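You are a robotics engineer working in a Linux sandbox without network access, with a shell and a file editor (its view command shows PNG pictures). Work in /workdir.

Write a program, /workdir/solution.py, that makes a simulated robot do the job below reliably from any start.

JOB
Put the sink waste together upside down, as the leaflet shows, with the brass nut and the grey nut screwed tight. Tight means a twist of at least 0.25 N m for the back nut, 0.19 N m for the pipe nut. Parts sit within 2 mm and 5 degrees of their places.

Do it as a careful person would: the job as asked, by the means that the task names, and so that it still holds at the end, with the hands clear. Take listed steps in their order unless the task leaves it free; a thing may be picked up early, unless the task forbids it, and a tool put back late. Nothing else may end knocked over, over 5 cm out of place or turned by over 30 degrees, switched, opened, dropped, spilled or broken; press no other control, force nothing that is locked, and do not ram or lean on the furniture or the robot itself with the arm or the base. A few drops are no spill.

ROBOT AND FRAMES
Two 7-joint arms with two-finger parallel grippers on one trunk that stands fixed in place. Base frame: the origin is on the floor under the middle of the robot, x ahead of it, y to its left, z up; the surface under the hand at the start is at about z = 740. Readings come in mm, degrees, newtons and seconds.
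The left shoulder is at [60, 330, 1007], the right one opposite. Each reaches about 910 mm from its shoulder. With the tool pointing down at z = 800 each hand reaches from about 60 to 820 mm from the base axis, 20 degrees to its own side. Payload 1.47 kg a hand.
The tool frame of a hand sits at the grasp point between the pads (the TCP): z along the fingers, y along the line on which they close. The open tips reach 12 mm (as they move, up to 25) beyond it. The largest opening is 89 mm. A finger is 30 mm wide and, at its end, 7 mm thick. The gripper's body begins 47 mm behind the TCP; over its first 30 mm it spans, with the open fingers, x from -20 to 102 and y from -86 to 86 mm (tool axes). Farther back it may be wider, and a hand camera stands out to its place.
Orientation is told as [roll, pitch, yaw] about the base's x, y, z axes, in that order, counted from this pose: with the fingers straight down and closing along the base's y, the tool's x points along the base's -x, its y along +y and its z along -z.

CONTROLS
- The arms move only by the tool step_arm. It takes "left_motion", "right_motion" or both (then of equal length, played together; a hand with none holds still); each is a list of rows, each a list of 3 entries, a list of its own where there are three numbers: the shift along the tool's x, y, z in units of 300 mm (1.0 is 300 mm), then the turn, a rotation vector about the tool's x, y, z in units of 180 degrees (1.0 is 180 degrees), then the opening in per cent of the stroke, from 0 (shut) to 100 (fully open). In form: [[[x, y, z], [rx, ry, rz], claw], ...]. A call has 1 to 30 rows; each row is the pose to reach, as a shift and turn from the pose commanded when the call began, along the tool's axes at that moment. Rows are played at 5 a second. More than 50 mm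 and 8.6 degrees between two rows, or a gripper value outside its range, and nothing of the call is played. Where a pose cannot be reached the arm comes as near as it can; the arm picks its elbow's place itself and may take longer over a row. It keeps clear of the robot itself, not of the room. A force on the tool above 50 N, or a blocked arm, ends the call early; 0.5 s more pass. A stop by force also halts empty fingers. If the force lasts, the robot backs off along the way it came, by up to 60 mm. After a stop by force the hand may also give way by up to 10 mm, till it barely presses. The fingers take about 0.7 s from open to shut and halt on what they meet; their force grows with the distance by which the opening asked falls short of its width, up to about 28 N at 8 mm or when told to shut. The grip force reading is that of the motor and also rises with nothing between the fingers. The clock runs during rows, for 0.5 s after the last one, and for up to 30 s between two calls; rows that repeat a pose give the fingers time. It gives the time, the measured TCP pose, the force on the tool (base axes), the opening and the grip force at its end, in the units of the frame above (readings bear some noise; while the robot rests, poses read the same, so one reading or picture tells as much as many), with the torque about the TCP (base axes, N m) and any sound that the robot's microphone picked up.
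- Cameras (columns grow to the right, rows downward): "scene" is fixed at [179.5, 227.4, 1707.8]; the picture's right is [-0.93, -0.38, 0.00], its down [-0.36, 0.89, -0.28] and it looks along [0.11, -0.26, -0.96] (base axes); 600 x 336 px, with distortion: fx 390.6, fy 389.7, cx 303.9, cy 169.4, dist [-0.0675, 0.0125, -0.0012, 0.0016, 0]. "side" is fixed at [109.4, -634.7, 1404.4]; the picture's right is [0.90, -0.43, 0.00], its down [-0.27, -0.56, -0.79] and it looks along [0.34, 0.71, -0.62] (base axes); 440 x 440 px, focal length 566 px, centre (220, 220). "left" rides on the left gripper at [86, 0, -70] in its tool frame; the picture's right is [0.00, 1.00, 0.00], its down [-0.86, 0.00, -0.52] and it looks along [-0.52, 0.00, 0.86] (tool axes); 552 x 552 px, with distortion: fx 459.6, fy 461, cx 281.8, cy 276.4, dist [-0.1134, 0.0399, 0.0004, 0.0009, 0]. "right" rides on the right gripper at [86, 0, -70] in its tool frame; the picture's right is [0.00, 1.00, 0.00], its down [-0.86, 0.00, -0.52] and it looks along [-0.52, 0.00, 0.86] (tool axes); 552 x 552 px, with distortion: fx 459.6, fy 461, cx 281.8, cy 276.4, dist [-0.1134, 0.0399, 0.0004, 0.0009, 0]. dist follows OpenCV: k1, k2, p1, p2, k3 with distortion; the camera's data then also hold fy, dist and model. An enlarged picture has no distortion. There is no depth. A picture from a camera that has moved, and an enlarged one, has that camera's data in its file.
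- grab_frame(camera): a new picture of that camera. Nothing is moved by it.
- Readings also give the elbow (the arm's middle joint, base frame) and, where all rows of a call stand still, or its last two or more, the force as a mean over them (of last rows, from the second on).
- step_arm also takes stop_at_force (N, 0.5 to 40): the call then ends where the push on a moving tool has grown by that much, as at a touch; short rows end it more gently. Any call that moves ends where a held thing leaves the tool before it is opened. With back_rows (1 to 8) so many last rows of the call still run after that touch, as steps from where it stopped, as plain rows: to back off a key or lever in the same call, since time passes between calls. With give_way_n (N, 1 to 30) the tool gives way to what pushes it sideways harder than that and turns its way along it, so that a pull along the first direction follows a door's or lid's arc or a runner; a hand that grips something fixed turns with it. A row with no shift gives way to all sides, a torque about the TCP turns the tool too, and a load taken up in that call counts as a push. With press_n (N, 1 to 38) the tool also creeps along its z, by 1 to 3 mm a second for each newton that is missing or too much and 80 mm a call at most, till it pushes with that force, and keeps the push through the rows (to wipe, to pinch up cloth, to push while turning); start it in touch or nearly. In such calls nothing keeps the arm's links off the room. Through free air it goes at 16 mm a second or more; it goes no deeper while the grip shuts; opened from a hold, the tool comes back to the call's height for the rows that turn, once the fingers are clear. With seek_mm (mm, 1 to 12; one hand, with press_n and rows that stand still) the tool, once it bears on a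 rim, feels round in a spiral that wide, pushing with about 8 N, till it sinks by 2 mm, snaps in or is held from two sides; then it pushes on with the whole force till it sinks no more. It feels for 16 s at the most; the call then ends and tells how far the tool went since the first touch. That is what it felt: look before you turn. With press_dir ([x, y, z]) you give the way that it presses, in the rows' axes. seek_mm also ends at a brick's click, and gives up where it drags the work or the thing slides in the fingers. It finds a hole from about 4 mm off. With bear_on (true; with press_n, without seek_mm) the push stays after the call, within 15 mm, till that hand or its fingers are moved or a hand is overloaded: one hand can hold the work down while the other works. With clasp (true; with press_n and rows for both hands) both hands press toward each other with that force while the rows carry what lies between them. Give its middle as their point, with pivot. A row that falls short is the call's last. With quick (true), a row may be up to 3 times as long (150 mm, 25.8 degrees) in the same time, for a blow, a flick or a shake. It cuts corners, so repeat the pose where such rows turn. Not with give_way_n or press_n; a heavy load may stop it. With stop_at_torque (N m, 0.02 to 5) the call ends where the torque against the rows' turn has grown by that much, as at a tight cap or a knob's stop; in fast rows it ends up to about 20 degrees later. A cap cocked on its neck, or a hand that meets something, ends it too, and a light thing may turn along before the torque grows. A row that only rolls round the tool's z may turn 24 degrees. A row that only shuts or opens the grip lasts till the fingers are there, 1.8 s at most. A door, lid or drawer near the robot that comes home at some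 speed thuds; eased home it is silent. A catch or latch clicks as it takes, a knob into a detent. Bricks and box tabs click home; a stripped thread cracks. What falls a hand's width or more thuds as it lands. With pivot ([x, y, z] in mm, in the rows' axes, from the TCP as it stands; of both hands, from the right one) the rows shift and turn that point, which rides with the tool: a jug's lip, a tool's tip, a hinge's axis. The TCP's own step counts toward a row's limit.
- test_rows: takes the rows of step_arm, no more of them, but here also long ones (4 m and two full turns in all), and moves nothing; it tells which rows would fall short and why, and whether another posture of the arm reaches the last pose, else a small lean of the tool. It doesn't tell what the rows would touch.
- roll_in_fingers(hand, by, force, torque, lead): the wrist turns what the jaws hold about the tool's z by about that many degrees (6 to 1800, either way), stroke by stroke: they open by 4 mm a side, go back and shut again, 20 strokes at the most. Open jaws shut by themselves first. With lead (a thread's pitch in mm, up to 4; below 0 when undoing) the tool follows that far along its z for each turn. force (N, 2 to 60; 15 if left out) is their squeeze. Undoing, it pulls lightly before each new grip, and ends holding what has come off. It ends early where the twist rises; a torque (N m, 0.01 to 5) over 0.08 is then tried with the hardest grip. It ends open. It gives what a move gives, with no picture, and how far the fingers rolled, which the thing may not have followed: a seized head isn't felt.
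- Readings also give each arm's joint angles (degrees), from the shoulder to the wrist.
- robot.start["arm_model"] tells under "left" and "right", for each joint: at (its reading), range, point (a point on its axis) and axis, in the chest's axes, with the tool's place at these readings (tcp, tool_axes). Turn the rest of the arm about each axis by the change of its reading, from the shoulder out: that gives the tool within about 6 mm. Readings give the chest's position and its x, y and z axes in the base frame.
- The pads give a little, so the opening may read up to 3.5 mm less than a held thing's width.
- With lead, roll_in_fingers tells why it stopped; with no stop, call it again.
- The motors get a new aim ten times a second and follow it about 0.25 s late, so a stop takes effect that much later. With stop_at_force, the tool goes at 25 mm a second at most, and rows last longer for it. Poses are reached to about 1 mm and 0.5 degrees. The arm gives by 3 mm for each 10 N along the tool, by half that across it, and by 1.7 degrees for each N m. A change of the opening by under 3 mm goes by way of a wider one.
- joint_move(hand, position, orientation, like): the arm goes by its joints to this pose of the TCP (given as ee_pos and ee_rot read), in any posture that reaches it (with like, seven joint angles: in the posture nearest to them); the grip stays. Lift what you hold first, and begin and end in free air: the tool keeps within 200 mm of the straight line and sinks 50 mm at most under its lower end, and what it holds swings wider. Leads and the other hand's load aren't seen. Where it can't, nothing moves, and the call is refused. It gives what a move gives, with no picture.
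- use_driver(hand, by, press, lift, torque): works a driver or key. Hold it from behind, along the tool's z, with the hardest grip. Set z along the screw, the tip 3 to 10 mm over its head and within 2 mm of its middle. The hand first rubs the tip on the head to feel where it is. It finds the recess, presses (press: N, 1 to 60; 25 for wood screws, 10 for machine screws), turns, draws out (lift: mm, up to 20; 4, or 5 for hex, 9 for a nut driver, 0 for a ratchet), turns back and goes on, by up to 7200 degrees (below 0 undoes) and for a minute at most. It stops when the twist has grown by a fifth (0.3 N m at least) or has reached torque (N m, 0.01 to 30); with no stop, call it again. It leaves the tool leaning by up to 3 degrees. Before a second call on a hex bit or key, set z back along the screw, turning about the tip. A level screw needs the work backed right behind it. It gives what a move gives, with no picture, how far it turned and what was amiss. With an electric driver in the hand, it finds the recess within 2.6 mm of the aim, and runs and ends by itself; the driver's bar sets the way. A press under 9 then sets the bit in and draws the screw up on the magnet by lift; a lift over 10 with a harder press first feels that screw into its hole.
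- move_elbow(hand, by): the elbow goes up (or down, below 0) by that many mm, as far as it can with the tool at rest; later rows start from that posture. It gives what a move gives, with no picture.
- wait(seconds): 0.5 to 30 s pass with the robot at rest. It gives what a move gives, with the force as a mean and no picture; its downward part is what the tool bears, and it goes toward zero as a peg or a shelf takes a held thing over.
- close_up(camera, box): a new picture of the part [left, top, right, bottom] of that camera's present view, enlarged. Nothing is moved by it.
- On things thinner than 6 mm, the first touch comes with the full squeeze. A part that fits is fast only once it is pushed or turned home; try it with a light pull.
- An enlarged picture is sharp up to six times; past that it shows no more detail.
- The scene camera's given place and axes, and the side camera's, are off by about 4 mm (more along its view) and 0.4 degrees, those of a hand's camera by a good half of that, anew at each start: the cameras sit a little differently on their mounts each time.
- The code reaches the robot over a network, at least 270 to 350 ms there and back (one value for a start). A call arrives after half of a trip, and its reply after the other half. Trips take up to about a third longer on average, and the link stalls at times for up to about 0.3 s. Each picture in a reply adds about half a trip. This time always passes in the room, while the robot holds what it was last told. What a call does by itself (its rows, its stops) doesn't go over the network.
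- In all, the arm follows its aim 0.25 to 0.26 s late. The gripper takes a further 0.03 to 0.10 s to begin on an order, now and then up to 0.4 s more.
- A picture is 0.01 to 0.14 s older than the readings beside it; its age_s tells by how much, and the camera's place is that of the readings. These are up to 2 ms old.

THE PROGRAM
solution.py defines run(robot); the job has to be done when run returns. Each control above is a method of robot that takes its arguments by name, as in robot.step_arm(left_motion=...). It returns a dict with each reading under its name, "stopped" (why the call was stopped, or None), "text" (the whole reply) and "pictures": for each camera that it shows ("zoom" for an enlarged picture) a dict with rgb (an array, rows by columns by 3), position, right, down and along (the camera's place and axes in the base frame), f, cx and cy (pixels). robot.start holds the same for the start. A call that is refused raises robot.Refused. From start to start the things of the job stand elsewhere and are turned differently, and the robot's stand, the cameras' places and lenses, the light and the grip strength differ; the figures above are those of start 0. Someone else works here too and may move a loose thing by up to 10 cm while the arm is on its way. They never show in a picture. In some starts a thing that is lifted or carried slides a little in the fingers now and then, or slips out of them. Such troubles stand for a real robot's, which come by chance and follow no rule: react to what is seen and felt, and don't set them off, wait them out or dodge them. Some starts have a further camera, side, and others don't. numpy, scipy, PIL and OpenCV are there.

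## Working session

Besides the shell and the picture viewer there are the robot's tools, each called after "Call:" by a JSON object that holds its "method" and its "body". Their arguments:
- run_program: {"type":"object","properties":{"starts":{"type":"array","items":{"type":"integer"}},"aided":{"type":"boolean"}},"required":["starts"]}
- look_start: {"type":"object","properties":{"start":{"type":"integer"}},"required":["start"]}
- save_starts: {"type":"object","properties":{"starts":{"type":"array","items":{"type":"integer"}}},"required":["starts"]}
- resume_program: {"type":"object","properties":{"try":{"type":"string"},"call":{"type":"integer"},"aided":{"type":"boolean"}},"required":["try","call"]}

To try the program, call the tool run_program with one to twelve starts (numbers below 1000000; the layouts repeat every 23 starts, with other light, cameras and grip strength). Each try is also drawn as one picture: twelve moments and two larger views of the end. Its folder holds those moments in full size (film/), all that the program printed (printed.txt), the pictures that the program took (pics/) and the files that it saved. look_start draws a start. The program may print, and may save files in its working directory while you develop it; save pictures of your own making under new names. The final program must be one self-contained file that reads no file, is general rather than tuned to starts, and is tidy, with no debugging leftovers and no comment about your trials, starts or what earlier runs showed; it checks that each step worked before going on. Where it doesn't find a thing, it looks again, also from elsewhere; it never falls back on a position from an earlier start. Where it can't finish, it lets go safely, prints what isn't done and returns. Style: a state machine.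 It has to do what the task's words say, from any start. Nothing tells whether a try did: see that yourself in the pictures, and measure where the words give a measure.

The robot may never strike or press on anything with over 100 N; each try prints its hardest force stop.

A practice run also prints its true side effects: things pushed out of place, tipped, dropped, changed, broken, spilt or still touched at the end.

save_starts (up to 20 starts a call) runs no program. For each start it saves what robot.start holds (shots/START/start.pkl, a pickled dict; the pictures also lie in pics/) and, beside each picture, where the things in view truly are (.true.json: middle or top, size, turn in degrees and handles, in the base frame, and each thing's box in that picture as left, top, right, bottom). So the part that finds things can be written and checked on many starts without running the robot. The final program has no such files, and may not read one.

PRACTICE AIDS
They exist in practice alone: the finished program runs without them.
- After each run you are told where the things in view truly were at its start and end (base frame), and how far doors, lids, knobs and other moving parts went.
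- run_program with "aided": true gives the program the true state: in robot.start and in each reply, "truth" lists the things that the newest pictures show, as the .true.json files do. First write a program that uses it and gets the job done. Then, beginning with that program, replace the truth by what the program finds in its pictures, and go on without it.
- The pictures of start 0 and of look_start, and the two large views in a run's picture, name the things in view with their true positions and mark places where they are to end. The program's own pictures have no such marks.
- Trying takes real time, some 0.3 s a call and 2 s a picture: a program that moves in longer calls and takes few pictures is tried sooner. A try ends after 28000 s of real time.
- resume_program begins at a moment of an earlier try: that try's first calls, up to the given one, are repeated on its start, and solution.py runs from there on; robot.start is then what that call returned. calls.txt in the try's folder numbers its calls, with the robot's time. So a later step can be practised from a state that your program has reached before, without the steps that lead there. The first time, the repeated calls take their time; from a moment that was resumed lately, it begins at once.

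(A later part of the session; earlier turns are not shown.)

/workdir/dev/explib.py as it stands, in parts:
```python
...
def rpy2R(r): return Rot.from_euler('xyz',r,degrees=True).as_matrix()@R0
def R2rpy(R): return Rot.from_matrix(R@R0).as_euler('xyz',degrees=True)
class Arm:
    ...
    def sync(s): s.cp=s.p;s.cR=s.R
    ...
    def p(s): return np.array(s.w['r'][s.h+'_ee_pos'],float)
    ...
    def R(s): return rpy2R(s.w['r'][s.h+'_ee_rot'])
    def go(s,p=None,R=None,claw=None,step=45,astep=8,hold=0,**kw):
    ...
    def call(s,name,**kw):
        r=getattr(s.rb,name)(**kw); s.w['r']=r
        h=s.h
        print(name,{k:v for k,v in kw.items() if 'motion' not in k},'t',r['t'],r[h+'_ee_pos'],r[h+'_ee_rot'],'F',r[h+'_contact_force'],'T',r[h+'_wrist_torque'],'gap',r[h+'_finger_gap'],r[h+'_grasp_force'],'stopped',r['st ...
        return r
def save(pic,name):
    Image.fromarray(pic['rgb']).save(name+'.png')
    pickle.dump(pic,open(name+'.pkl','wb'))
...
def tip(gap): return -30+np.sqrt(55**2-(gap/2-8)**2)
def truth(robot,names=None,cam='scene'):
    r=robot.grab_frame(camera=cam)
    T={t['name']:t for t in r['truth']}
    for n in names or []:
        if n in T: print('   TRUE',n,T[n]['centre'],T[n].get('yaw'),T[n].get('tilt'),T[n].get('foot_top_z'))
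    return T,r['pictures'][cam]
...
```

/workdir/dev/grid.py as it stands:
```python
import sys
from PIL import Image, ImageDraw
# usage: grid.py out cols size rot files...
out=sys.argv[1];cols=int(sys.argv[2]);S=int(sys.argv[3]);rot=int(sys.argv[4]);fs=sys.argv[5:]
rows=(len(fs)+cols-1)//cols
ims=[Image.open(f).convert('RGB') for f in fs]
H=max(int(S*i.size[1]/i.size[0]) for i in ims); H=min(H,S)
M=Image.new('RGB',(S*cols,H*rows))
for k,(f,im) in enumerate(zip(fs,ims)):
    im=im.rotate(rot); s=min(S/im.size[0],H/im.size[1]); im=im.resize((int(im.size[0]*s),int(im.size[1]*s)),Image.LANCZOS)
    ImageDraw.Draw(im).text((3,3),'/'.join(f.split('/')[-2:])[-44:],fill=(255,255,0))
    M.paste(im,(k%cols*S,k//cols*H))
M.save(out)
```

Call:
{"method": "resume_program", "body": {"try": "012_start0", "call": 138, "aided": true}}

```text
start 0: the program ran to its end; ended at 428 s after 92 calls; force stops 0; side effects: none; picture: runs/013_start0/film.png
truly, at the start (base frame, mm): rubber washer middle [430.0, 175.0, 758.0], turned -90.0 degrees; fibre washer middle [335.0, 175.0, 758.0], turned -90.0 degrees; collar seal middle [236.0, 165.0, 747.0], turned 45.0 degrees; tail pipe middle [373.0, -180.0, 795.0], turned 45.0 degrees; trap nut middle [247.0, -183.0, 750.0], turned -47.0 degrees; cone seal middle [321.0, 93.0, 755.0], turned 125.0 degrees; back nut middle [425.0, 87.0, 755.0], turned -90.0 degrees; pipe nut middle [479.0, -26.0, 761.0], turned 149.0 degrees; teal cloth middle [383.0, 334.0, 758.0]; sink waste middle [380.0, -10.0, 771.0], turned -90.0 degrees; parts board middle [380.0, -10.0, 748.0], turned -90.0 degrees; leaflet middle [667.0, -12.0, 873.0], turned -91.0 degrees; orange towel middle [624.0, 346.0, 760.0]; linen tray middle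 [480.0, -390.0, 763.0], turned -90.0 degrees
truly, at the end (base frame, mm): rubber washer middle [378.0, -27.0, 753.0], turned -157.0 degrees; fibre washer middle [379.0, -26.0, 758.0], turned -159.0 degrees; collar seal middle [236.0, 165.0, 747.0], turned 45.0 degrees; tail pipe middle [374.0, -183.0, 795.0], turned 45.0 degrees; trap nut middle [247.0, -183.0, 750.0], turned -47.0 degrees; cone seal middle [322.0, 90.0, 755.0], turned 125.0 degrees; back nut middle [378.0, -26.0, 767.0], turned -162.0 degrees; pipe nut middle [480.0, -29.0, 761.0], turned 149.0 degrees; sink waste middle [378.0, -26.0, 771.0], turned -156.0 degrees; parts board middle [381.0, -13.0, 748.0], turned -90.0 degrees; leaflet middle [667.0, -12.0, 873.0], turned -91.0 degrees; linen tray middle [480.0, -390.0, 763.0], turned -90.0 degrees; divider middle [390.0, -550.0, 774.0], turned 0.0 degrees; teal cloth middle [383.0, 334.0, 758.0]; divider middle [390.0, -595.0, 774.0], turned 0.0 degrees; slotted block middle [390.0, -595.0, 749.0], turned 0.0 degrees
, 59.9] F [-3.6, 6.5, 32.1] T [0.34, 0.37, 0.0] gap 61.9 27.6 stopped None []
step_arm {} t 397.7 [378.4, -25.0, 783.4] [-0.1, 0.5, 59.9] F [-0.8, 5.5, 33.8] T [0.3, 0.4, -0.01] gap 61.9 27.8 stopped None []
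step_arm {'stop_at_torque': 0.4} t 400.3 [378.1, -26.0, 783.8] [-0.1, 0.4, 56.9] F [1.3, -1.1, 0.0] T [0.04, 0.06, 0.01] gap 61.9 28.3 stopped stopped in row 5 (left hand): the torque grew by the amount asked; the commanded pose is now the measured one []
RESULT 36 0.4 stopped in row 5 (left hand): the torque grew by the amount asked; the commanded pose is now the measured one
step_arm {} t 401.9 [378.2, -26.1, 783.8] [0.0, 0.4, 56.9] F [0.4, 1.4, 1.8] T [-0.01, -0.02, -0.03] gap 61.9 27.5 stopped None []
step_arm {} t 403.7 [379.5, -26.6, 783.7] [0.0, 0.4, 56.9] F [-0.4, -0.5, 0.2] T [-0.01, 0.0, -0.01] gap 74.6 0.1 stopped None []
   TRUE back nut [380.0, -26.0, 767.0] -142.0 0 [760.0, 775.0]
   TRUE sink waste [380.0, -26.0, 771.0] -137.0 0 [748.0, 794.0]
step_arm {} t 405.4 [379.2, -26.3, 785.2] [-0.2, 0.1, 60.2] F [-0.4, 0.5, -0.9] T [-0.01, -0.02, 0.03] gap 74.6 0.1 stopped None []
     err [-0.8 -0.3  0.2] [-0.2 -0.1  0.2]
step_arm {} t 407.4 [379.1, -26.3, 785.2] [-0.2, 0.1, 60.2] F [0.0, -0.2, 0.4] T [0.06, 0.09, -0.02] gap 62.0 27.8 stopped None []
step_arm {} t 409.0 [379.4, -27.2, 783.5] [-0.1, 0.1, 60.1] F [-3.0, 5.7, 20.1] T [0.23, 0.22, -0.05] gap 62.0 28.0 stopped None []
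step_arm {} t 410.6 [379.5, -27.3, 783.5] [-0.1, 0.1, 60.1] F [-4.1, 8.2, 28.8] T [0.32, 0.34, 0.0] gap 62.0 27.7 stopped None []
step_arm {} t 412.6 [379.5, -27.3, 783.4] [-0.1, 0.2, 60.1] F [-1.9, 6.3, 32.5] T [0.41, 0.38, 0.01] gap 62.0 27.5 stopped None []
step_arm {} t 414.2 [379.5, -27.4, 783.4] [-0.2, 0.3, 60.1] F [-2.0, 5.0, 33.4] T [0.4, 0.46, 0.01] gap 62.0 28.6 stopped None []
step_arm {'stop_at_torque': 0.45} t 421.4 [377.2, -31.1, 783.4] [-0.2, 0.3, 40.8] F [-4.1, -3.0, 28.8] T [0.36, 0.42, 0.33] gap 62.0 27.5 stopped None []
RESULT 36 0.45 None
step_arm {} t 423.1 [377.7, -29.1, 783.5] [-0.3, 0.2, 40.5] F [-0.7, -5.6, 14.9] T [0.28, 0.36, 0.11] gap 62.0 27.8 stopped None []
step_arm {} t 424.8 [377.8, -26.7, 783.5] [-0.2, 0.3, 40.1] F [0.6, -3.0, 6.5] T [0.14, 0.18, 0.06] gap 62.0 27.9 stopped None []
step_arm {} t 427.5 [377.8, -26.4, 783.5] [0.0, 0.3, 40.1] F [-0.1, 0.1, 0.8] T [-0.02, -0.03, 0.02] gap 74.1 0.1 stopped None []
   TRUE back nut [378.0, -26.0, 767.0] -162.0 0 [760.0, 775.0]
   TRUE sink waste [378.0, -26.0, 771.0] -156.0 0 [748.0, 794.0]
```

View /workdir/start0/pics/000_scene.png

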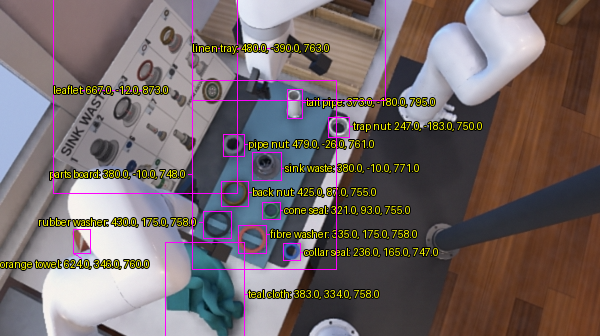

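```bash
cd /workdir; grep -E "RESULT|TRUE|stop_at_torque" runs/013_start0/printed.txt | cut -c1-230
```

```text
   TRUE back nut [378.0, -14.0, 768.0] -82.0 0 [760.0, 775.0]
   TRUE sink waste [378.0, -14.0, 771.0] -107.0 0 [748.0, 794.0]
step_arm {'stop_at_torque': 0.1} t 282.3 [377.0, -14.7, 783.7] [0.0, -0.1, 39.9] F [-0.1, 1.2, 14.2] T [0.1, 0.15, 0.06] gap 61.2 27.7 stopped None []
RESULT 15 0.1 None
   TRUE back nut [377.0, -14.0, 767.0] -103.0 0 [760.0, 775.0]
   TRUE sink waste [377.0, -14.0, 771.0] -109.0 0 [748.0, 794.0]
step_arm {'stop_at_torque': 0.2} t 301.0 [377.3, -13.7, 783.5] [0.0, 0.0, 55.1] F [-0.4, 1.1, 1.2] T [-0.05, -0.1, 0.01] gap 61.7 28.0 stopped stopped in row 6 (left hand): the torque grew by the amount asked; the commanded pose i
RESULT 25 0.2 stopped in row 6 (left hand): the torque grew by the amount asked; the commanded pose is now the measured one
   TRUE back nut [377.0, -15.0, 767.0] -109.0 0 [760.0, 775.0]
   TRUE sink waste [377.0, -15.0, 771.0] -109.0 0 [748.0, 794.0]
step_arm {'stop_at_torque': 0.25} t 313.8 [377.6, -16.3, 783.8] [-0.1, 0.2, 59.5] F [-0.7, 0.9, 0.9] T [-0.09, 0.01, -0.01] gap 60.8 28.1 stopped stopped in row 3 (left hand): the torque grew by the amount asked; the commanded pos
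RESULT 25 0.25 stopped in row 3 (left hand): the torque grew by the amount asked; the commanded pose is now the measured one
   TRUE back nut [378.0, -16.0, 767.0] -109.0 0 [760.0, 775.0]
   TRUE sink waste [378.0, -16.0, 771.0] -108.0 0 [748.0, 794.0]
step_arm {'stop_at_torque': 0.3} t 327.8 [378.7, -18.1, 783.8] [0.0, 0.2, 57.5] F [-1.3, 1.3, 2.5] T [-0.15, -0.02, -0.04] gap 60.8 27.9 stopped stopped in row 5 (left hand): the torque grew by the amount asked; the commanded pose
RESULT 25 0.3 stopped in row 5 (left hand): the torque grew by the amount asked; the commanded pose is now the measured one
   TRUE back nut [379.0, -18.0, 767.0] -111.0 0 [760.0, 775.0]
   TRUE sink waste [379.0, -18.0, 771.0] -110.0 0 [748.0, 794.0]
step_arm {'stop_at_torque': 0.35} t 349.8 [378.1, -21.2, 783.6] [-0.1, 0.4, 39.9] F [-3.3, -2.1, 21.4] T [0.37, 0.29, 0.29] gap 60.4 27.1 stopped None []
RESULT 25 0.35 None
   TRUE back nut [378.0, -18.0, 767.0] -130.0 0 [760.0, 775.0]
   TRUE sink waste [378.0, -18.0, 771.0] -126.0 0 [748.0, 794.0]
step_arm {'stop_at_torque': 0.3} t 369.7 [377.7, -19.3, 783.9] [-0.1, 0.0, 53.3] F [0.7, -1.0, 0.0] T [0.05, 0.03, 0.02] gap 60.8 27.5 stopped stopped in row 9 (left hand): the torque grew by the amount asked; the commanded pose i
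RESULT 36 0.3 stopped in row 9 (left hand): the torque grew by the amount asked; the commanded pose is now the measured one
   TRUE back nut [377.0, -20.0, 767.0] -137.0 0 [760.0, 775.0]
   TRUE sink waste [377.0, -20.0, 771.0] -132.0 0 [748.0, 794.0]
step_arm {'stop_at_torque': 0.35} t 384.6 [377.8, -22.7, 783.6] [-0.1, 0.3, 56.0] F [-1.1, 1.7, 1.4] T [0.17, 0.0, 0.03] gap 61.7 28.1 stopped stopped in row 5 (left hand): the torque grew by the amount asked; the commanded pose i
RESULT 36 0.35 stopped in row 5 (left hand): the torque grew by the amount asked; the commanded pose is now the measured one
   TRUE back nut [378.0, -23.0, 767.0] -140.0 0 [760.0, 775.0]
   TRUE sink waste [378.0, -23.0, 771.0] -135.0 0 [748.0, 794.0]
step_arm {'stop_at_torque': 0.4} t 400.3 [378.1, -26.0, 783.8] [-0.1, 0.4, 56.9] F [1.3, -1.1, 0.0] T [0.04, 0.06, 0.01] gap 61.9 28.3 stopped stopped in row 5 (left hand): the torque grew by the amount asked; the commanded pose i
RESULT 36 0.4 stopped in row 5 (left hand): the torque grew by the amount asked; the commanded pose is now the measured one
   TRUE back nut [380.0, -26.0, 767.0] -142.0 0 [760.0, 775.0]
   TRUE sink waste [380.0, -26.0, 771.0] -137.0 0 [748.0, 794.0]
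step_arm {'stop_at_torque': 0.45} t 421.4 [377.2, -31.1, 783.4] [-0.2, 0.3, 40.8] F [-4.1, -3.0, 28.8] T [0.36, 0.42, 0.33] gap 62.0 27.5 stopped None []
RESULT 36 0.45 None
   TRUE back nut [378.0, -26.0, 767.0] -162.0 0 [760.0, 775.0]
   TRUE sink waste [378.0, -26.0, 771.0] -156.0 0 [748.0, 794.0]
```

```bash
cd /workdir; tail -5 runs/013_start0/calls.txt | cut -c1-200; head -3 runs/013_start0/calls.txt | cut -c1-200; python3 -c "
import pickle
st=pickle.load(open('shots/0/start.pkl','rb'))
print(st.keys()); print(st['text']); print(st['arm_model'])"
```

```text
226 421.4 s step_arm
227 423.1 s step_arm
228 424.8 s step_arm
229 427.5 s step_arm
230 427.9 s grab_frame
1 1.9 s step_arm
2 4.2 s step_arm
3 6.1 s step_arm
dict_keys(['stopped', 'text', 't', 'left_ee_pos', 'left_ee_rot', 'left_contact_force', 'left_wrist_torque', 'left_finger_gap', 'left_grasp_force', 'left_joint angles', 'left_elbow', 'right_ee_pos', 'right_ee_rot', 'right_contact_force', 'right_wrist_torque', 'right_finger_gap', 'right_grasp_force', 'right_joint angles', 'right_elbow', 'chest position', 'chest axes', 'pictures', 'arm_model'])
t: 0.0
left_ee_pos: [401.1, 230.9, 1056.2]
left_ee_rot: [0.0, -0.1, 0.1]
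left_contact_force: [0.3, -0.3, 0.1]
left_wrist_torque: [0.02, -0.04, 0.02]
left_finger_gap: 88.5
left_grasp_force: 0.1
left_joint angles: [82.3, -41.5, -47.1, 123.9, -29.1, 87.5, -135.1]
left_elbow: [74.6, 500.4, 1247.7]
right_ee_pos: [377.6, -103.9, 1069.7]
right_ee_rot: [0.0, 0.0, 0.0]
right_contact_force: [-0.2, -0.7, -0.7]
right_wrist_torque: [0.05, 0.05, 0.01]
right_finger_gap: 88.5
right_grasp_force: 0.0
right_joint angles: [47.4, -17.6, -10.1, 117.7, -3.1, 79.7, -141.7]
right_elbow: [40.6, -364.7, 1302.4]
chest position: [0.0, -0.0, 1007.0]
chest axes: [[1.0, 0.0004, 0.0], [-0.0004, 1.0, 0.0], [0.0, 0.0, 1.0]]
{'left': {'at': [82.35, -41.5, -47.09, 123.88, -29.13, 87.5, -135.08], 'range': [[-175.0, 175.0], [-116.0, 118.0], [-175.0, 175.0], [-3.0, 181.0], [-175.0, 175.0], [-95.0, 178.0], [-175.0, 175.0]], 'point': [[60.0, 330.0, 0.0], [60.0, 330.0, 0.0], [34.1, 522.4, 219.4], [75.8, 501.0, 243.1], [347.0, 284.3, 296.1], [347.0, 284.3, 296.1], [401.0, 230.7, 199.1]], 'axis': [[0.0, 0.0, -1.0], [0.9911, 0.1332, 0.0], [0.0883, -0.6567, -0.7489], [0.6017, 0.6343, -0.4853], [-0.7082, 0.7047, 0.043], [0.7054, 0.7088, 0.0012], [-0.0013, -0.0004, 1.0]], 'slides': [False, False, False, False, False, False, False], 'tcp': [401.2, 230.8, 49.3], 'tool_axes': [[-1.0, -0.001, -0.0013], [-0.001, 1.0, 0.0004], [0.0013, 0.0004, -1.0]]}, 'right': {'at': [47.35, -17.64, -10.08, 117.74, -3.09, 79.66, -141.72], 'range': [[-175.0, 175.0], [-116.0, 118.0], [-175.0, 175.0], [-3.0, 181.0], [-175.0, 175.0], [-95.0, 178.0], [-175.0, 175.0]], 'point': [[60.0, -330.0, 0.0], [60.0, -330.0, 0.0], [-0.1, -395.3, 279.2], [40.0, -365.3, 294.9], [317.9, -151.1, 309.5], [317.9, -151.1, 309.5], [377.5, -104.0, 212.5]], 'axis': [[0.0, 0.0, 1.0], [-0.7356, 0.6775, 0.0], [-0.2053, -0.2229, 0.953], [-0.6113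, 0.7897, 0.053], [0.772, 0.6097, -0.1796], [-0.6198, 0.7848, 0.0], [0.0, 0.0, -1.0]], 'slides': [False, False, False, False, False, False, False], 'tcp': [377.5, -104.0, 62.7], 'tool_axes': [[-1.0, -0.0003, 0.0], [-0.0003, 1.0, 0.0], [0.0, 0.0, -1.0]]}}
```

```bash
cd /workdir; cat > dev/e2.py <<'EOF'
def row(d=(0,0,0),a=0,c=0): return [[x/300 for x in d],[0,0,a/180],c]
def tilted(th,ph):
    th,ph=np.radians([th,ph])
    z=np.array([np.sin(th)*np.cos(ph),np.sin(th)*np.sin(ph),-np.cos(th)]);x=np.array([np.cos(th)*np.cos(ph),np.cos(th)*np.sin(ph),np.sin(th)])
    return np.c_[x,np.cross(z,x),z]
def null(L,it=3):
    for i in range(it):
        F=np.array(L.w['r'].get(L.h+'_mean force',L.w['r'][L.h+'_contact_force']))
        e=L.R.T@F; d=e*[.15,.15,.3]*1.5
        if np.abs(e).max()<2: break
        L.call('step_arm',**{L.h+'_motion':[row(d/2)]+[row(d)]*3})
def run(robot):
    w={'r':robot.wait(seconds=0.5)}
    Rr=Arm(robot,'right',w);L=Arm(robot,'left',w)
    n='back nut'
    T,_=truth(robot,[n,'sink waste'],'left')
    c=T[n]['centre']
    L.sync(); L.go([c[0],c[1],765+tip(62)],rpy2R([0,0,0]),claw=84,astep=8,hold=1)
    L.call('step_arm',left_motion=[row()]*3); L.claw=0
    L.go([c[0],c[1],765+tip(62)+180],claw=0)
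    L.go([450,-40,765+tip(62)+180],claw=0,hold=2)
    ax=L.p.copy()
    Rg=tilted(90,45)
    tgt=np.array([ax[0],ax[1],ax[2]-tip(62)-17-11])
    print(Rr.p,tgt)
    Rr.call('joint_move',hand='right',position=list(tgt-Rg[:,2]*110),orientation=list(R2rpy(Rg)))
    Rr.sync()
    Rr.go(tgt-Rg[:,2]*20,Rg,claw=100,step=20,hold=2)
    Rr.sync();Rr.go(tgt,Rg,claw=100,step=10,hold=2)
    Rr.sync();Rr.go(tgt,Rg,claw=100,step=10,hold=2)
    T,pic=truth(robot,[n,'sink waste'],'right'); save(pic,'r0')
    Rr.call('step_arm',right_motion=[row()]*3)
    null(L)
    T,pic=truth(robot,[n,'sink waste'],'right'); save(pic,'r1')
    def turn(a,k,rows=3):
        for i in range(k):
            r=L.call('step_arm',left_motion=[row((0,0,0),a*j/rows) for j in range(1,rows+1)])
            T,_=truth(robot,[],'right')
            print('CURVE',a,'tool',r['left_ee_rot'][2],'Tz',r['left_wrist_torque'][2],'F',r['left_contact_force'],'nut',T[n]['yaw'],'waste',T['sink waste']['yaw'],'rel',T['sink waste']['yaw']-T[n]['yaw'],r['text'][-100:] if 'ound' in r['text'] else '')
    turn(1,3);turn(-1,14)
    turn(-3,4);null(L)
    turn(3,4);turn(1,30)
EOF
cat dev/explib.py dev/e2.py > solution.py
```

```text
(no output)
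```

Call:
{"method": "resume_program", "body": {"try": "013_start0", "call": 230, "aided": true}}

```text
start 0: the program ran to its end; ended at 562 s after 124 calls; force stops 0; side effects: sw body is still touched; sw back is still touched; picture: runs/014_start0/film.png
truly, at the start (base frame, mm): rubber washer middle [430.0, 175.0, 758.0], turned -90.0 degrees; fibre washer middle [335.0, 175.0, 758.0], turned -90.0 degrees; collar seal middle [236.0, 165.0, 747.0], turned 45.0 degrees; tail pipe middle [373.0, -180.0, 795.0], turned 45.0 degrees; trap nut middle [247.0, -183.0, 750.0], turned -47.0 degrees; cone seal middle [321.0, 93.0, 755.0], turned 125.0 degrees; back nut middle [425.0, 87.0, 755.0], turned -90.0 degrees; pipe nut middle [479.0, -26.0, 761.0], turned 149.0 degrees; teal cloth middle [383.0, 334.0, 758.0]; sink waste middle [380.0, -10.0, 771.0], turned -90.0 degrees; parts board middle [380.0, -10.0, 748.0], turned -90.0 degrees; leaflet middle [667.0, -12.0, 873.0], turned -91.0 degrees; orange towel middle [624.0, 346.0, 760.0]; linen tray middle [480.0, -390.0, 763.0], turned -90.0 degrees
truly, at the end (base frame, mm): rubber washer middle [450.0, -39.0, 929.0], turned -177.0 degrees; fibre washer middle [451.0, -39.0, 934.0], turned 178.0 degrees; collar seal middle [236.0, 165.0, 747.0], turned 45.0 degrees; tail pipe middle [374.0, -182.0, 795.0], turned 45.0 degrees; trap nut middle [247.0, -183.0, 750.0], turned -47.0 degrees; cone seal middle [322.0, 90.0, 755.0], turned 125.0 degrees; back nut middle [450.0, -39.0, 943.0], turned 175.0 degrees; pipe nut middle [480.0, -28.0, 761.0], turned 148.0 degrees; sink waste middle [450.0, -39.0, 947.0], turned -174.0 degrees; parts board middle [381.0, -13.0, 748.0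], turned -90.0 degrees; leaflet middle [667.0, -12.0, 873.0], turned -91.0 degrees; linen tray middle [480.0, -390.0, 763.0], turned -90.0 degrees; teal cloth middle [383.0, 334.0, 758.0]; orange towel middle [624.0, 346.0, 760.0]
, 0.2, -6.9] F [-1.2, 0.2, 0.4] T [-0.02, -0.05, 0.63] gap 61.1 25.6 stopped None []
CURVE 1 tool -6.9 Tz 0.63 F [-1.2, 0.2, 0.4] nut -176.0 waste -170.0 rel 6.0 
step_arm {} t 541.2 [450.5, -38.0, 960.2] [-0.1, 0.2, -7.8] F [0.0, -0.4, -0.8] T [0.02, 0.0, 0.71] gap 61.1 26.1 stopped None []
CURVE 1 tool -7.8 Tz 0.71 F [0.0, -0.4, -0.8] nut -176.0 waste -170.0 rel 6.0 
step_arm {} t 543.3 [450.1, -38.2, 960.2] [-0.1, 0.2, -8.7] F [0.0, 0.3, 0.3] T [0.02, 0.01, 0.81] gap 61.1 25.7 stopped None []
CURVE 1 tool -8.7 Tz 0.81 F [0.0, 0.3, 0.3] nut -177.0 waste -170.0 rel 7.0 
step_arm {} t 545.2 [450.5, -38.1, 960.1] [-0.1, 0.2, -9.8] F [-0.8, -0.2, -0.5] T [0.0, 0.02, 0.78] gap 61.1 26.2 stopped None []
CURVE 1 tool -9.8 Tz 0.78 F [-0.8, -0.2, -0.5] nut -178.0 waste -171.0 rel 7.0 
step_arm {} t 547.4 [450.6, -38.1, 960.1] [-0.1, 0.3, -10.8] F [-0.3, -1.0, 0.7] T [-0.05, 0.04, 0.82] gap 61.1 26.1 stopped None []
CURVE 1 tool -10.8 Tz 0.82 F [-0.3, -1.0, 0.7] nut -179.0 waste -171.0 rel 8.0 
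step_arm {} t 549.3 [450.6, -38.2, 960.0] [-0.1, 0.3, -11.6] F [-0.8, -0.6, -0.5] T [-0.02, 0.02, 0.77] gap 61.1 26.4 stopped None []
CURVE 1 tool -11.6 Tz 0.77 F [-0.8, -0.6, -0.5] nut -180.0 waste -171.0 rel 9.0 
step_arm {} t 551.3 [450.1, -38.2, 959.9] [-0.4, 0.1, -12.7] F [1.0, -0.6, -0.3] T [0.07, 0.01, 0.9] gap 61.1 25.9 stopped None []
CURVE 1 tool -12.7 Tz 0.9 F [1.0, -0.6, -0.3] nut 179.0 waste -172.0 rel -351.0 
step_arm {} t 553.3 [450.4, -38.2, 959.9] [-0.4, 0.1, -13.4] F [0.9, -0.3, 0.4] T [0.03, 0.01, 0.83] gap 61.1 25.9 stopped None []
CURVE 1 tool -13.4 Tz 0.83 F [0.9, -0.3, 0.4] nut 179.0 waste -172.0 rel -351.0 
step_arm {} t 555.2 [450.3, -38.5, 959.9] [-0.2, -0.1, -14.5] F [-0.8, 0.2, 0.2] T [0.04, 0.03, 0.88] gap 61.1 25.7 stopped None []
CURVE 1 tool -14.5 Tz 0.88 F [-0.8, 0.2, 0.2] nut 178.0 waste -172.0 rel -350.0 
step_arm {} t 557.2 [450.6, -38.3, 959.8] [-0.3, 0.0, -15.4] F [-0.2, -0.5, -0.6] T [0.01, -0.01, 0.91] gap 61.1 25.7 stopped None []
CURVE 1 tool -15.4 Tz 0.91 F [-0.2, -0.5, -0.6] nut 177.0 waste -173.0 rel -350.0 
step_arm {} t 559.2 [450.3, -38.1, 959.8] [-0.3, -0.1, -16.6] F [0.9, -0.1, -1.1] T [0.01, -0.02, 0.88] gap 61.1 25.5 stopped None []
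CURVE 1 tool -16.6 Tz 0.88 F [0.9, -0.1, -1.1] nut 176.0 waste -173.0 rel -349.0 
step_arm {} t 561.2 [449.9, -38.2, 959.7] [-0.3, -0.2, -17.6] F [1.2, 0.3, -0.1] T [0.03, 0.01, 0.87] gap 61.1 25.8 stopped None []
CURVE 1 tool -17.6 Tz 0.87 F [1.2, 0.3, -0.1] nut 175.0 waste -174.0 rel -349.0
```

```bash
cd /workdir; grep -E "CURVE" runs/014_start0/printed.txt | cut -c1-230; python3 dev/grid.py view/a.png 2 552 0 runs/014_start0/r0.png runs/014_start0/r1.png
```

```text
CURVE 1 tool -1.1 Tz 0.14 F [1.0, -0.6, -0.2] nut -174.0 waste -168.0 rel 6.0 
CURVE 1 tool -2.0 Tz 0.15 F [-0.5, -0.8, 1.4] nut -174.0 waste -168.0 rel 6.0 
CURVE 1 tool -2.8 Tz 0.19 F [-0.3, 0.1, 0.6] nut -174.0 waste -168.0 rel 6.0 
CURVE -1 tool -2.4 Tz -0.04 F [-0.9, 1.2, -0.2] nut -174.0 waste -168.0 rel 6.0 
CURVE -1 tool -1.8 Tz -0.31 F [-0.5, 0.9, 1.1] nut -173.0 waste -167.0 rel 6.0 
CURVE -1 tool -1.4 Tz -0.49 F [0.0, 1.4, 1.7] nut -173.0 waste -167.0 rel 6.0 
CURVE -1 tool 0.0 Tz -0.53 F [-0.8, 1.2, 0.0] nut -171.0 waste -167.0 rel 4.0 
CURVE -1 tool 0.9 Tz -0.43 F [-1.2, 0.8, 0.0] nut -171.0 waste -167.0 rel 4.0 
CURVE -1 tool 1.9 Tz -0.41 F [-1.2, 0.9, 0.7] nut -170.0 waste -167.0 rel 3.0 
CURVE -1 tool 3.4 Tz -0.36 F [-0.8, 0.9, 0.5] nut -168.0 waste -167.0 rel 1.0 
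CURVE -1 tool 4.4 Tz -0.27 F [-0.4, 0.9, 0.8] nut -167.0 waste -167.0 rel 0.0 
CURVE -1 tool 5.1 Tz -0.24 F [0.1, 0.6, 0.4] nut -166.0 waste -167.0 rel -1.0 
CURVE -1 tool 6.4 Tz -0.18 F [-1.1, -0.6, 0.1] nut -165.0 waste -167.0 rel -2.0 
CURVE -1 tool 7.5 Tz -0.14 F [-0.7, -0.8, 0.7] nut -164.0 waste -168.0 rel -4.0 
CURVE -1 tool 8.6 Tz -0.12 F [-0.4, -0.2, 0.7] nut -163.0 waste -168.0 rel -5.0 
CURVE -1 tool 9.5 Tz -0.06 F [0.2, -1.5, -0.4] nut -162.0 waste -168.0 rel -6.0 
CURVE -1 tool 10.6 Tz -0.09 F [-0.8, -1.0, 0.4] nut -161.0 waste -168.0 rel -7.0 
CURVE -3 tool 13.8 Tz -0.05 F [1.0, -0.6, 0.3] nut -158.0 waste -168.0 rel -10.0 
CURVE -3 tool 16.8 Tz -0.01 F [-1.3, -0.5, 0.3] nut -155.0 waste -168.0 rel -13.0 
CURVE -3 tool 19.7 Tz 0.0 F [0.0, 0.1, 0.5] nut -152.0 waste -168.0 rel -16.0 
CURVE -3 tool 22.7 Tz -0.03 F [0.0, -0.4, -0.1] nut -149.0 waste -168.0 rel -19.0 
CURVE 3 tool 19.8 Tz 0.06 F [-1.0, 0.7, 0.0] nut -152.0 waste -168.0 rel -16.0 
CURVE 3 tool 16.9 Tz 0.08 F [-1.1, -0.5, 0.0] nut -154.0 waste -168.0 rel -14.0 
CURVE 3 tool 13.9 Tz 0.03 F [0.4, -0.7, -0.6] nut -157.0 waste -168.0 rel -11.0 
CURVE 3 tool 10.8 Tz 0.03 F [0.5, 0.1, 0.7] nut -160.0 waste -168.0 rel -8.0 
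CURVE 1 tool 10.1 Tz 0.08 F [-2.0, 0.0, -0.1] nut -161.0 waste -168.0 rel -7.0 
CURVE 1 tool 9.2 Tz 0.12 F [-1.4, -1.2, 0.0] nut -162.0 waste -168.0 rel -6.0 
CURVE 1 tool 8.1 Tz 0.13 F [-0.9, 0.6, -0.2] nut -163.0 waste -168.0 rel -5.0 
CURVE 1 tool 7.0 Tz 0.12 F [-0.1, -0.6, 0.4] nut -164.0 waste -168.0 rel -4.0 
CURVE 1 tool 6.1 Tz 0.16 F [-0.9, 0.7, -0.5] nut -165.0 waste -168.0 rel -3.0 
CURVE 1 tool 5.0 Tz 0.12 F [0.5, -0.5, 0.6] nut -165.0 waste -168.0 rel -3.0 
CURVE 1 tool 4.0 Tz 0.18 F [-0.9, -0.9, -0.4] nut -166.0 waste -168.0 rel -2.0 
CURVE 1 tool 3.2 Tz 0.18 F [-0.3, -0.4, -0.6] nut -167.0 waste -168.0 rel -1.0 
CURVE 1 tool 2.5 Tz 0.26 F [-0.4, 0.2, -0.1] nut -167.0 waste -168.0 rel -1.0 
CURVE 1 tool 1.5 Tz 0.35 F [-0.3, -0.2, -0.3] nut -168.0 waste -168.0 rel 0.0 
CURVE 1 tool 0.6 Tz 0.37 F [-0.6, 0.6, -0.8] nut -169.0 waste -169.0 rel 0.0 
CURVE 1 tool -0.3 Tz 0.31 F [0.3, 0.2, -0.7] nut -170.0 waste -169.0 rel 1.0 
CURVE 1 tool -1.2 Tz 0.42 F [-0.6, 0.7, 0.0] nut -171.0 waste -169.0 rel 2.0 
CURVE 1 tool -2.2 Tz 0.48 F [0.2, 0.5, 0.6] nut -172.0 waste -169.0 rel 3.0 
CURVE 1 tool -3.2 Tz 0.46 F [-0.1, -0.6, 0.6] nut -173.0 waste -169.0 rel 4.0 
CURVE 1 tool -4.1 Tz 0.53 F [0.4, 0.4, -0.3] nut -173.0 waste -169.0 rel 4.0 
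CURVE 1 tool -5.3 Tz 0.6 F [-0.6, -0.1, 0.1] nut -174.0 waste -170.0 rel 4.0 
CURVE 1 tool -5.9 Tz 0.6 F [-0.6, -0.1, -0.3] nut -175.0 waste -170.0 rel 5.0 
CURVE 1 tool -6.9 Tz 0.63 F [-1.2, 0.2, 0.4] nut -176.0 waste -170.0 rel 6.0 
CURVE 1 tool -7.8 Tz 0.71 F [0.0, -0.4, -0.8] nut -176.0 waste -170.0 rel 6.0 
CURVE 1 tool -8.7 Tz 0.81 F [0.0, 0.3, 0.3] nut -177.0 waste -170.0 rel 7.0 
CURVE 1 tool -9.8 Tz 0.78 F [-0.8, -0.2, -0.5] nut -178.0 waste -171.0 rel 7.0 
CURVE 1 tool -10.8 Tz 0.82 F [-0.3, -1.0, 0.7] nut -179.0 waste -171.0 rel 8.0 
CURVE 1 tool -11.6 Tz 0.77 F [-0.8, -0.6, -0.5] nut -180.0 waste -171.0 rel 9.0 
CURVE 1 tool -12.7 Tz 0.9 F [1.0, -0.6, -0.3] nut 179.0 waste -172.0 rel -351.0 
CURVE 1 tool -13.4 Tz 0.83 F [0.9, -0.3, 0.4] nut 179.0 waste -172.0 rel -351.0 
CURVE 1 tool -14.5 Tz 0.88 F [-0.8, 0.2, 0.2] nut 178.0 waste -172.0 rel -350.0 
CURVE 1 tool -15.4 Tz 0.91 F [-0.2, -0.5, -0.6] nut 177.0 waste -173.0 rel -350.0 
CURVE 1 tool -16.6 Tz 0.88 F [0.9, -0.1, -1.1] nut 176.0 waste -173.0 rel -349.0 
CURVE 1 tool -17.6 Tz 0.87 F [1.2, 0.3, -0.1] nut 175.0 waste -174.0 rel -349.0 
```

View /workdir/view/a.png

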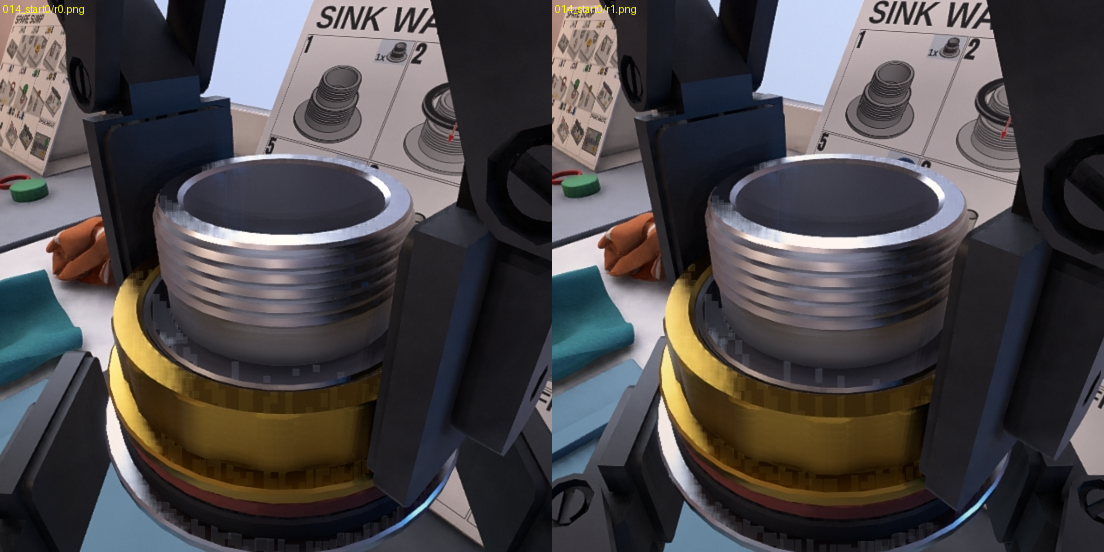

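```bash
cd /workdir; cat > dev/lay.py <<'EOF'
import json,glob,numpy as np
def things(s):
    th={}
    for f in glob.glob('shots/*/pics/*.true.json'):
        if int(f.split('/')[1])%23==s%23:
            for t in json.load(open(f))['things']: th[t['name']]=t
    return th
P=['rubber washer','fibre washer','back nut','collar seal','tail pipe','pipe nut','trap nut','cone seal']
if __name__=='__main__':
  for s in range(23):
    th=things(s); w=np.array(th['sink waste']['centre'])
    lf=th['leaflet']
    out=f"{s:2d} W{w[:2].astype(int)} L{(np.array(lf['centre'])-w)[:2].astype(int)}y{lf['yaw']+90:.0f} "
    for n in P[2:]:
        if n in th:
            t=th[n]; d=np.array(t['centre'])-w
            out+=f"|{n[:4]} {d[0]:4.0f},{d[1]:4.0f}"+(f" t{t['tilt']:.0f}" if t.get('tilt',0)>2 else '')
        else: out+=f"|{n[:4]} ?"
    print(out)
  print(json.dumps(things(2)['leaflet'])); print(json.dumps(things(2)['tail pipe'])); print(things(2).keys())
EOF
python3 dev/lay.py
```

```text
 0 W[380 -10] L[287  -2]y-1 |back   45,  97|coll -144, 175|tail   -7,-170|pipe   99, -16|trap -133,-173|cone  -59, 103Traceback (most recent call last):
  File "/workdir/dev/lay.py", line 12, in <module>
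    lf=th['leaflet']
       ~~^^^^^^^^^^^
KeyError: 'leaflet'
```

```bash
cd /workdir; sed -i "s/lf=th\['leaflet'\]/lf=th.get('leaflet',{'centre':w,'yaw':-90})/" dev/lay.py; python3 dev/lay.py
```

```text
 0 W[380 -10] L[287  -2]y-1 |back   45,  97|coll -144, 175|tail   -7,-170|pipe   99, -16|trap -133,-173|cone  -59, 103
 1 W[530 -60] L[0 0]y0 |back   45,  97|coll -131, 201|tail -141,-220|pipe -132,  38|trap   19,-102|cone -112, -64 t15
 2 W[380 -10] L[300   1]y10 |back   45,  97|coll -109, -85 t21|tail  149,   1 t93|pipe -107,  41 t15|trap  -21,-138|cone -142,-200
 3 W[ 580 -110] L[274   8]y1 |back   45,  97|coll -107,  72 t25|tail  -89,-189|pipe -113, -31 t13|trap   90,  -1|cone  115,-192 t14
 4 W[380 -10] L[280 -36]y-5 |back   45,  97|coll  -97, -39|tail   84, -44|pipe -118,-166 t11|trap   88,-192|cone  -29,-152
 5 W[380 -10] L[263 -31]y2 |back    0,  95|coll  -84,  16|tail -151, -99|pipe  104, -87 t18|trap   36,-175|cone -111,-188 t16
 6 W[380  40] L[285   0]y8 |back -118,  15 t9|coll   53, 100|tail  144, -71 t93|pipe  -75,-113|trap   13,-197|cone  -70,-217
 7 W[430  40] L[266 -23]y-3 |back  105,  53 t13|coll  -86,  85|tail -162, -90 t94|pipe -122,-162 t10|trap   92,-203|cone    3,-119
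 8 W[530 -60] L[276  -7]y2 |back   94,  13|coll -120, -35|tail -138,-196|pipe -134,  80|trap   85,-103|cone -125,-122
 9 W[380 -10] L[295  -2]y-13 |back  -87, -37|coll  -78,  93|tail  -16,-133|pipe -105,-161 t17|trap   74,-212|cone  -16,-200
10 W[430 -10] L[268 -21]y-2 |back   79,-105|coll  105,  64 t29|tail -154,-154 t94|pipe   78,-223|trap   -5,-193|cone -108,  23 t17
11 W[430  40] L[287 -16]y6 |back   45,  97|coll -124, -28|tail   -6,-171|pipe  -73, 103|trap -141,-133|cone  104,-207 t22
12 W[380 -10] L[284   8]y4 |back   45,  97|coll  -50, 100|tail  -34,-182|pipe -111,-204 t14|trap   86, -18|cone  -90,  30
13 W[380 -10] L[272  -6]y-7 |back   45,  97|coll -140,  48|tail   -8,-101|pipe  -83, -57|trap -135,-197|cone  -12,-170
14 W[430  40] L[273  -4]y3 |back   45,  97|coll -141,  22|tail -146, -52|pipe  -26, -87|trap   69,-142|cone -138,-160
15 W[380 -10] L[256 -19]y0 |back -116,  63 t10|coll -150, 227|tail   98, -69|pipe -143,-222|trap   79,-156|cone -112, -63 t15
16 W[430 -10] L[296 -27]y-7 |back   45,  97|coll  113, -99 t17|tail  -92,-210|pipe  -93,-113|trap   79,-194|cone -135, -35
17 W[380  90] L[255 -20]y4 |back   45,  97|coll   82,   1|tail -121,-172|pipe -138,  14|trap  -21, -88|cone   21,-216
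18 W[530 -60] L[0 0]y0 |back   45,  97|coll -134,  98|tail   84,-160|pipe  -16,-179|trap   96, -26|cone -111, -97 t15
19 W[430  90] L[283 -34]y-5 |back   61,  92|coll  -72,  24|tail   97,-185|pipe -106, -69 t17|trap  -36,  92|cone -141,-196
20 W[530 -60] L[0 0]y0 |back   45,  97|coll  -83, -60|tail   77,-168|pipe  -97,  30|trap  108,  19 t15|cone -142,-126
21 W[480 -10] L[275 -26]y4 |back   98, -10|coll   87,  65|tail   13,-113|pipe  -92,-178|trap   57,-203|cone -114,  73 t14
22 W[430  40] L[274  -9]y-7 |back -110,  67 t11|coll  116,  76|tail -152, -22 t93|pipe  -84,-177|trap   24,-215|cone   99, -29
{"name": "leaflet", "centre": [680.0, -9.0, 873.0], "size": [420.0, 193.0, 265.0], "yaw": -80.0, "tilt": 0, "foot_top_z": [740.0, 1005.0], "box": [-10, 233, 282, 570]}
{"name": "tail pipe", "centre": [529.0, -9.0, 758.0], "size": [41.0, 41.0, 95.0], "yaw": -109.0, "tilt": 93, "foot_top_z": [731.0, 786.0], "box": [-10, 162, 47, 276]}
dict_keys(['rubber washer', 'fibre washer', 'collar seal', 'tail pipe', 'trap nut', 'cone seal', 'back nut', 'pipe nut', 'teal cloth', 'sink waste', 'parts board', 'leaflet', 'orange towel', 'linen tray', 'divider'])
```

```bash
mkdir -p /workdir/src; cd /workdir; cat > src/a_geom.py <<'EOF'
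"""Puts the sink waste together upside down, in the order of the leaflet.

Lengths are in mm, angles in degrees, forces in N and torques in N m.
"""
from collections import namedtuple

import cv2
import numpy as np
from scipy.spatial.transform import Rotation

# ---------------------------------------------------------------- geometry

UP = np.array([0.0, 0.0, 1.0])
FINGERS_DOWN = np.diag([-1.0, 1.0, -1.0])


def unit(v):
    return v / np.maximum(np.linalg.norm(v, axis=-1, keepdims=True), 1e-9)


def turn(vector):
    """Matrix of a rotation vector in degrees."""
    return Rotation.from_rotvec(vector, degrees=True).as_matrix()


def rotvec(matrix):
    return Rotation.from_matrix(matrix).as_rotvec(degrees=True)


def angle_between(a, b):
    return np.degrees(np.arccos(np.clip(unit(a) @ unit(b), -1, 1)))


def swing(a, b):
    """The shortest rotation that takes direction a to direction b."""
    normal = np.cross(a, b)
    if np.linalg.norm(normal) < 1e-6:
        normal = across(a)[0]
    return turn(unit(normal) * angle_between(a, b))


def across(axis):
    a = unit(np.cross(axis, [1.0, 0, 0] if abs(axis[0]) < 0.8 else [0, 1.0, 0]))
    return a, np.cross(axis, a)


def heading(degrees):
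    return np.array([np.cos(np.radians(degrees)), np.sin(np.radians(degrees)), 0.0])


def azimuth(v):
    return np.degrees(np.arctan2(v[1], v[0]))


def wrap(degrees):
    return (degrees + 180) % 360 - 180


def flat(v):
    return np.array([v[0], v[1], 0.0])


def tool_axes(yaw, pitch=0.0):
    """Fingers down, turned by yaw; a pitch above 0 brings the camera on top."""
    return turn(UP * yaw) @ turn([0, pitch, 0]) @ FINGERS_DOWN


class Pose(namedtuple('Pose', 'p R')):
    """A place and axes. For a round part, p is the middle of its foot and z its axis."""

    @staticmethod
    def along(foot, axis=UP):
        return Pose(np.array(foot, float), swing(UP, unit(np.array(axis, float))))

    @property
    def z(self):
        return self.R[:, 2]

    def __matmul__(self, other):
        return Pose(self.p + self.R @ other.p, self.R @ other.R)

    def inverse(self):
        return Pose(-self.R.T @ self.p, self.R.T)

    def to_world(self, points):
        return points @ self.R.T + self.p

    def to_local(self, points):
        return (points - self.p) @ self.R

    def shifted(self, by):
        return Pose(self.p + by, self.R)

    def turned(self, vector, about):
        R = turn(vector)
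        return Pose(about + R @ (self.p - about), R @ self.R)


EOF
cat > dev/arm0.py <<'EOF'
import pickle
def tip_reach(gap):
    return np.sqrt(55 ** 2 - (gap / 2 - 8) ** 2) - 30
CAMERA = Pose(np.array([86.0, 0, -70]), np.array([[0, -0.855, -0.518], [1, 0, 0], [0, -0.518, 0.855]]))
class Arm:
    def __init__(self, job, side):
        self.job, self.side, self.sign = job, side, 1 if side == 'left' else -1
        self.gap = 89
        self.shoulder = np.array([60, 330.0 * self.sign, 1007])
    def read(self, name):
        return np.array(self.job.readings[f'{self.side}_{name}'], float)
    @property
    def pose(self):
        return Pose(self.read('ee_pos'), Rotation.from_euler('xyz', self.read('ee_rot'), degrees=True).as_matrix() @ FINGERS_DOWN)
    def split(self, pose):
        lean = swing(-UP, pose.z)
        yaw = rotvec(lean.T @ pose.R @ FINGERS_DOWN)[2]
        middle = azimuth(pose.p - 250 * pose.z - self.shoulder) + 170 * self.sign
        return rotvec(lean), middle + wrap(yaw - middle), wrap(yaw - middle)
    def line(self, a, b, step=45):
        (la, ya, _), (lb, yb, _) = self.split(a), self.split(b)
        n = int(max(np.linalg.norm(b.p - a.p) / step, np.hypot(np.linalg.norm(lb - la), yb - ya) / 7.5)) + 1
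        return [Pose(a.p + (b.p - a.p) * k, turn(la + (lb - la) * k) @ tool_axes(ya + (yb - ya) * k)) for k in np.arange(1, n + 1) / n]
    def rows(self, poses):
        back = self.pose.inverse()
        return [[list(q.p / 300), list(rotvec(q.R) / 180), min(100, self.gap / 0.89)] for q in (back @ pose for pose in poses)]
    def call(self, name, **kw):
        r = getattr(self.job.robot, name)(**kw); self.job.readings = r
        h=self.side
        print(h,name,{k:v for k,v in kw.items() if 'motion' not in k},'t',r['t'],r[h+'_ee_pos'],r[h+'_ee_rot'],'F',r[h+'_contact_force'],'T',r[h+'_wrist_torque'],'gap',r[h+'_finger_gap'],'q',r[h+'_joint angles'],'stopped',r['stopped'])
        return r
    def move(self, *targets, hold=2, step=45, **kw):
        poses, last = [], self.pose
        for t in targets:
            poses += self.line(last, t, step); last = t
        poses += [last] * hold
        for k in range(0, len(poses), 18):
            r = self.call('step_arm', **{self.side + '_motion': self.rows(poses[k:k + 18])}, **kw)
            if r['stopped']: break
        e=self.pose.p-last.p
        if np.linalg.norm(e)>3: print('   SHORT',e.round(1),r['text'][:300])
        return r
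    def aim(self, point, R, dist, side=0):
        return Pose(point - R @ (CAMERA.p + CAMERA.R @ [side, 0, dist]), R)
class J: pass
def proj(pic,P):
    P=np.atleast_2d(P)-pic['position']
    x=P@pic['right'];y=P@pic['down'];z=P@pic['along']
    x=x/z;y=y/z
    if 'dist' in pic:
        k1,k2,p1,p2,k3=pic['dist'];r2=x*x+y*y;f=1+k1*r2+k2*r2*r2+k3*r2**3
        x,y=x*f+2*p1*x*y+p2*(r2+2*x*x),y*f+p1*(r2+2*y*y)+2*p2*x*y
    return np.c_[pic['f']*x+pic['cx'],pic.get('fy',pic['f'])*y+pic['cy']]
EOF
cat > dev/collect.py <<'EOF'
def run(robot):
    j=J(); j.robot=robot; j.readings=robot.start
    A={s:Arm(j,s) for s in ('left','right')}
    T={}; data={}
    def grab(a,name,zoom=None,raw=True):
        if raw:
            r=robot.grab_frame(camera=a.side); pic=r['pictures'][a.side]; a.lens=pic
            for t in r['truth']: T[t['name']]=t
            data[name]=dict(pic=pic,pose=tuple(a.pose),side=a.side,gap=a.read('finger_gap'),truth=r['truth'])
        if zoom is not None:
            c=a.pose@CAMERA
            pic=dict(a.lens,position=c.p,right=c.R[:,0],down=c.R[:,1],along=c.R[:,2])
            P,half=zoom
            u,v=proj(pic,P)[0]; h=half*pic['f']/((P-c.p)@c.z)
            b=[int(max(0,u-h)),int(max(0,v-h)),int(min(551,u+h)),int(min(551,v+h))]
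            r=robot.close_up(camera=a.side,box=b)
            data[name+'_zoom']=dict(pic=r['pictures']['zoom'],pose=tuple(a.pose),side=a.side,gap=a.read('finger_gap'),truth=r['truth'])
    for s,a in A.items():
        a.move(a.aim(np.array([460,175*a.sign,740.]),tool_axes(90*a.sign,31.2),400))
    for s,a in A.items(): grab(a,'high_'+s)
    W=np.array(T['sink waste']['centre'],float)
    for s,a in sorted(A.items(),key=lambda k:-k[1].sign*W[1]):
        a.move(a.aim(np.array([W[0],W[1]+160*a.sign,740.]),tool_axes(90*a.sign,31.2),340))
    for s,a in A.items(): grab(a,'survey_'+s)
    park=lambda a: Pose(np.array([330,360*a.sign,1050.]),tool_axes(90*a.sign))
    A['right'].move(park(A['right']))
    for s,a in A.items():
        if s=='left':
            for k,dy in enumerate((40,-40)):
                a.move(Pose(np.array([W[0]-30,W[1]+dy,930]),tool_axes(0))); grab(a,f'leaf{k}')
            r=robot.test_rows(left_motion=a.rows([a.pose.shifted([100,0,0]),a.pose.shifted([900,0,0])])); print(r)
            r=robot.test_rows(left_motion=a.rows([a.pose.shifted([100,0,0])])); print(r)
        for k,(yaw,pitch,d,off) in enumerate(((0,0,205,50),(60,0,300,-90),(120,31,230,0),(180,0,205,-50),(230,0,300,90),(150,-12,250,0))):
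            a.move(a.aim(W,tool_axes(yaw*a.sign,pitch),d,off),hold=3); grab(a,f'cal_{s}{k}',(W,48),raw=False)
        for n in ['rubber washer','back nut','collar seal','tail pipe','pipe nut','trap nut','cone seal']:
            if n in T and (T[n]['centre'][1]>W[1])==(s=='left'):
                P=np.array(T[n]['centre'],float)
                a.move(Pose(np.r_[P[:2],880],tool_axes(0)),hold=3); grab(a,'hover_'+n,(P,60))
        a.move(park(a))
    pickle.dump((data,T),open('data.pkl','wb'))
EOF
cat src/a_geom.py dev/arm0.py dev/collect.py > solution.py
```

```text
(no output)
```

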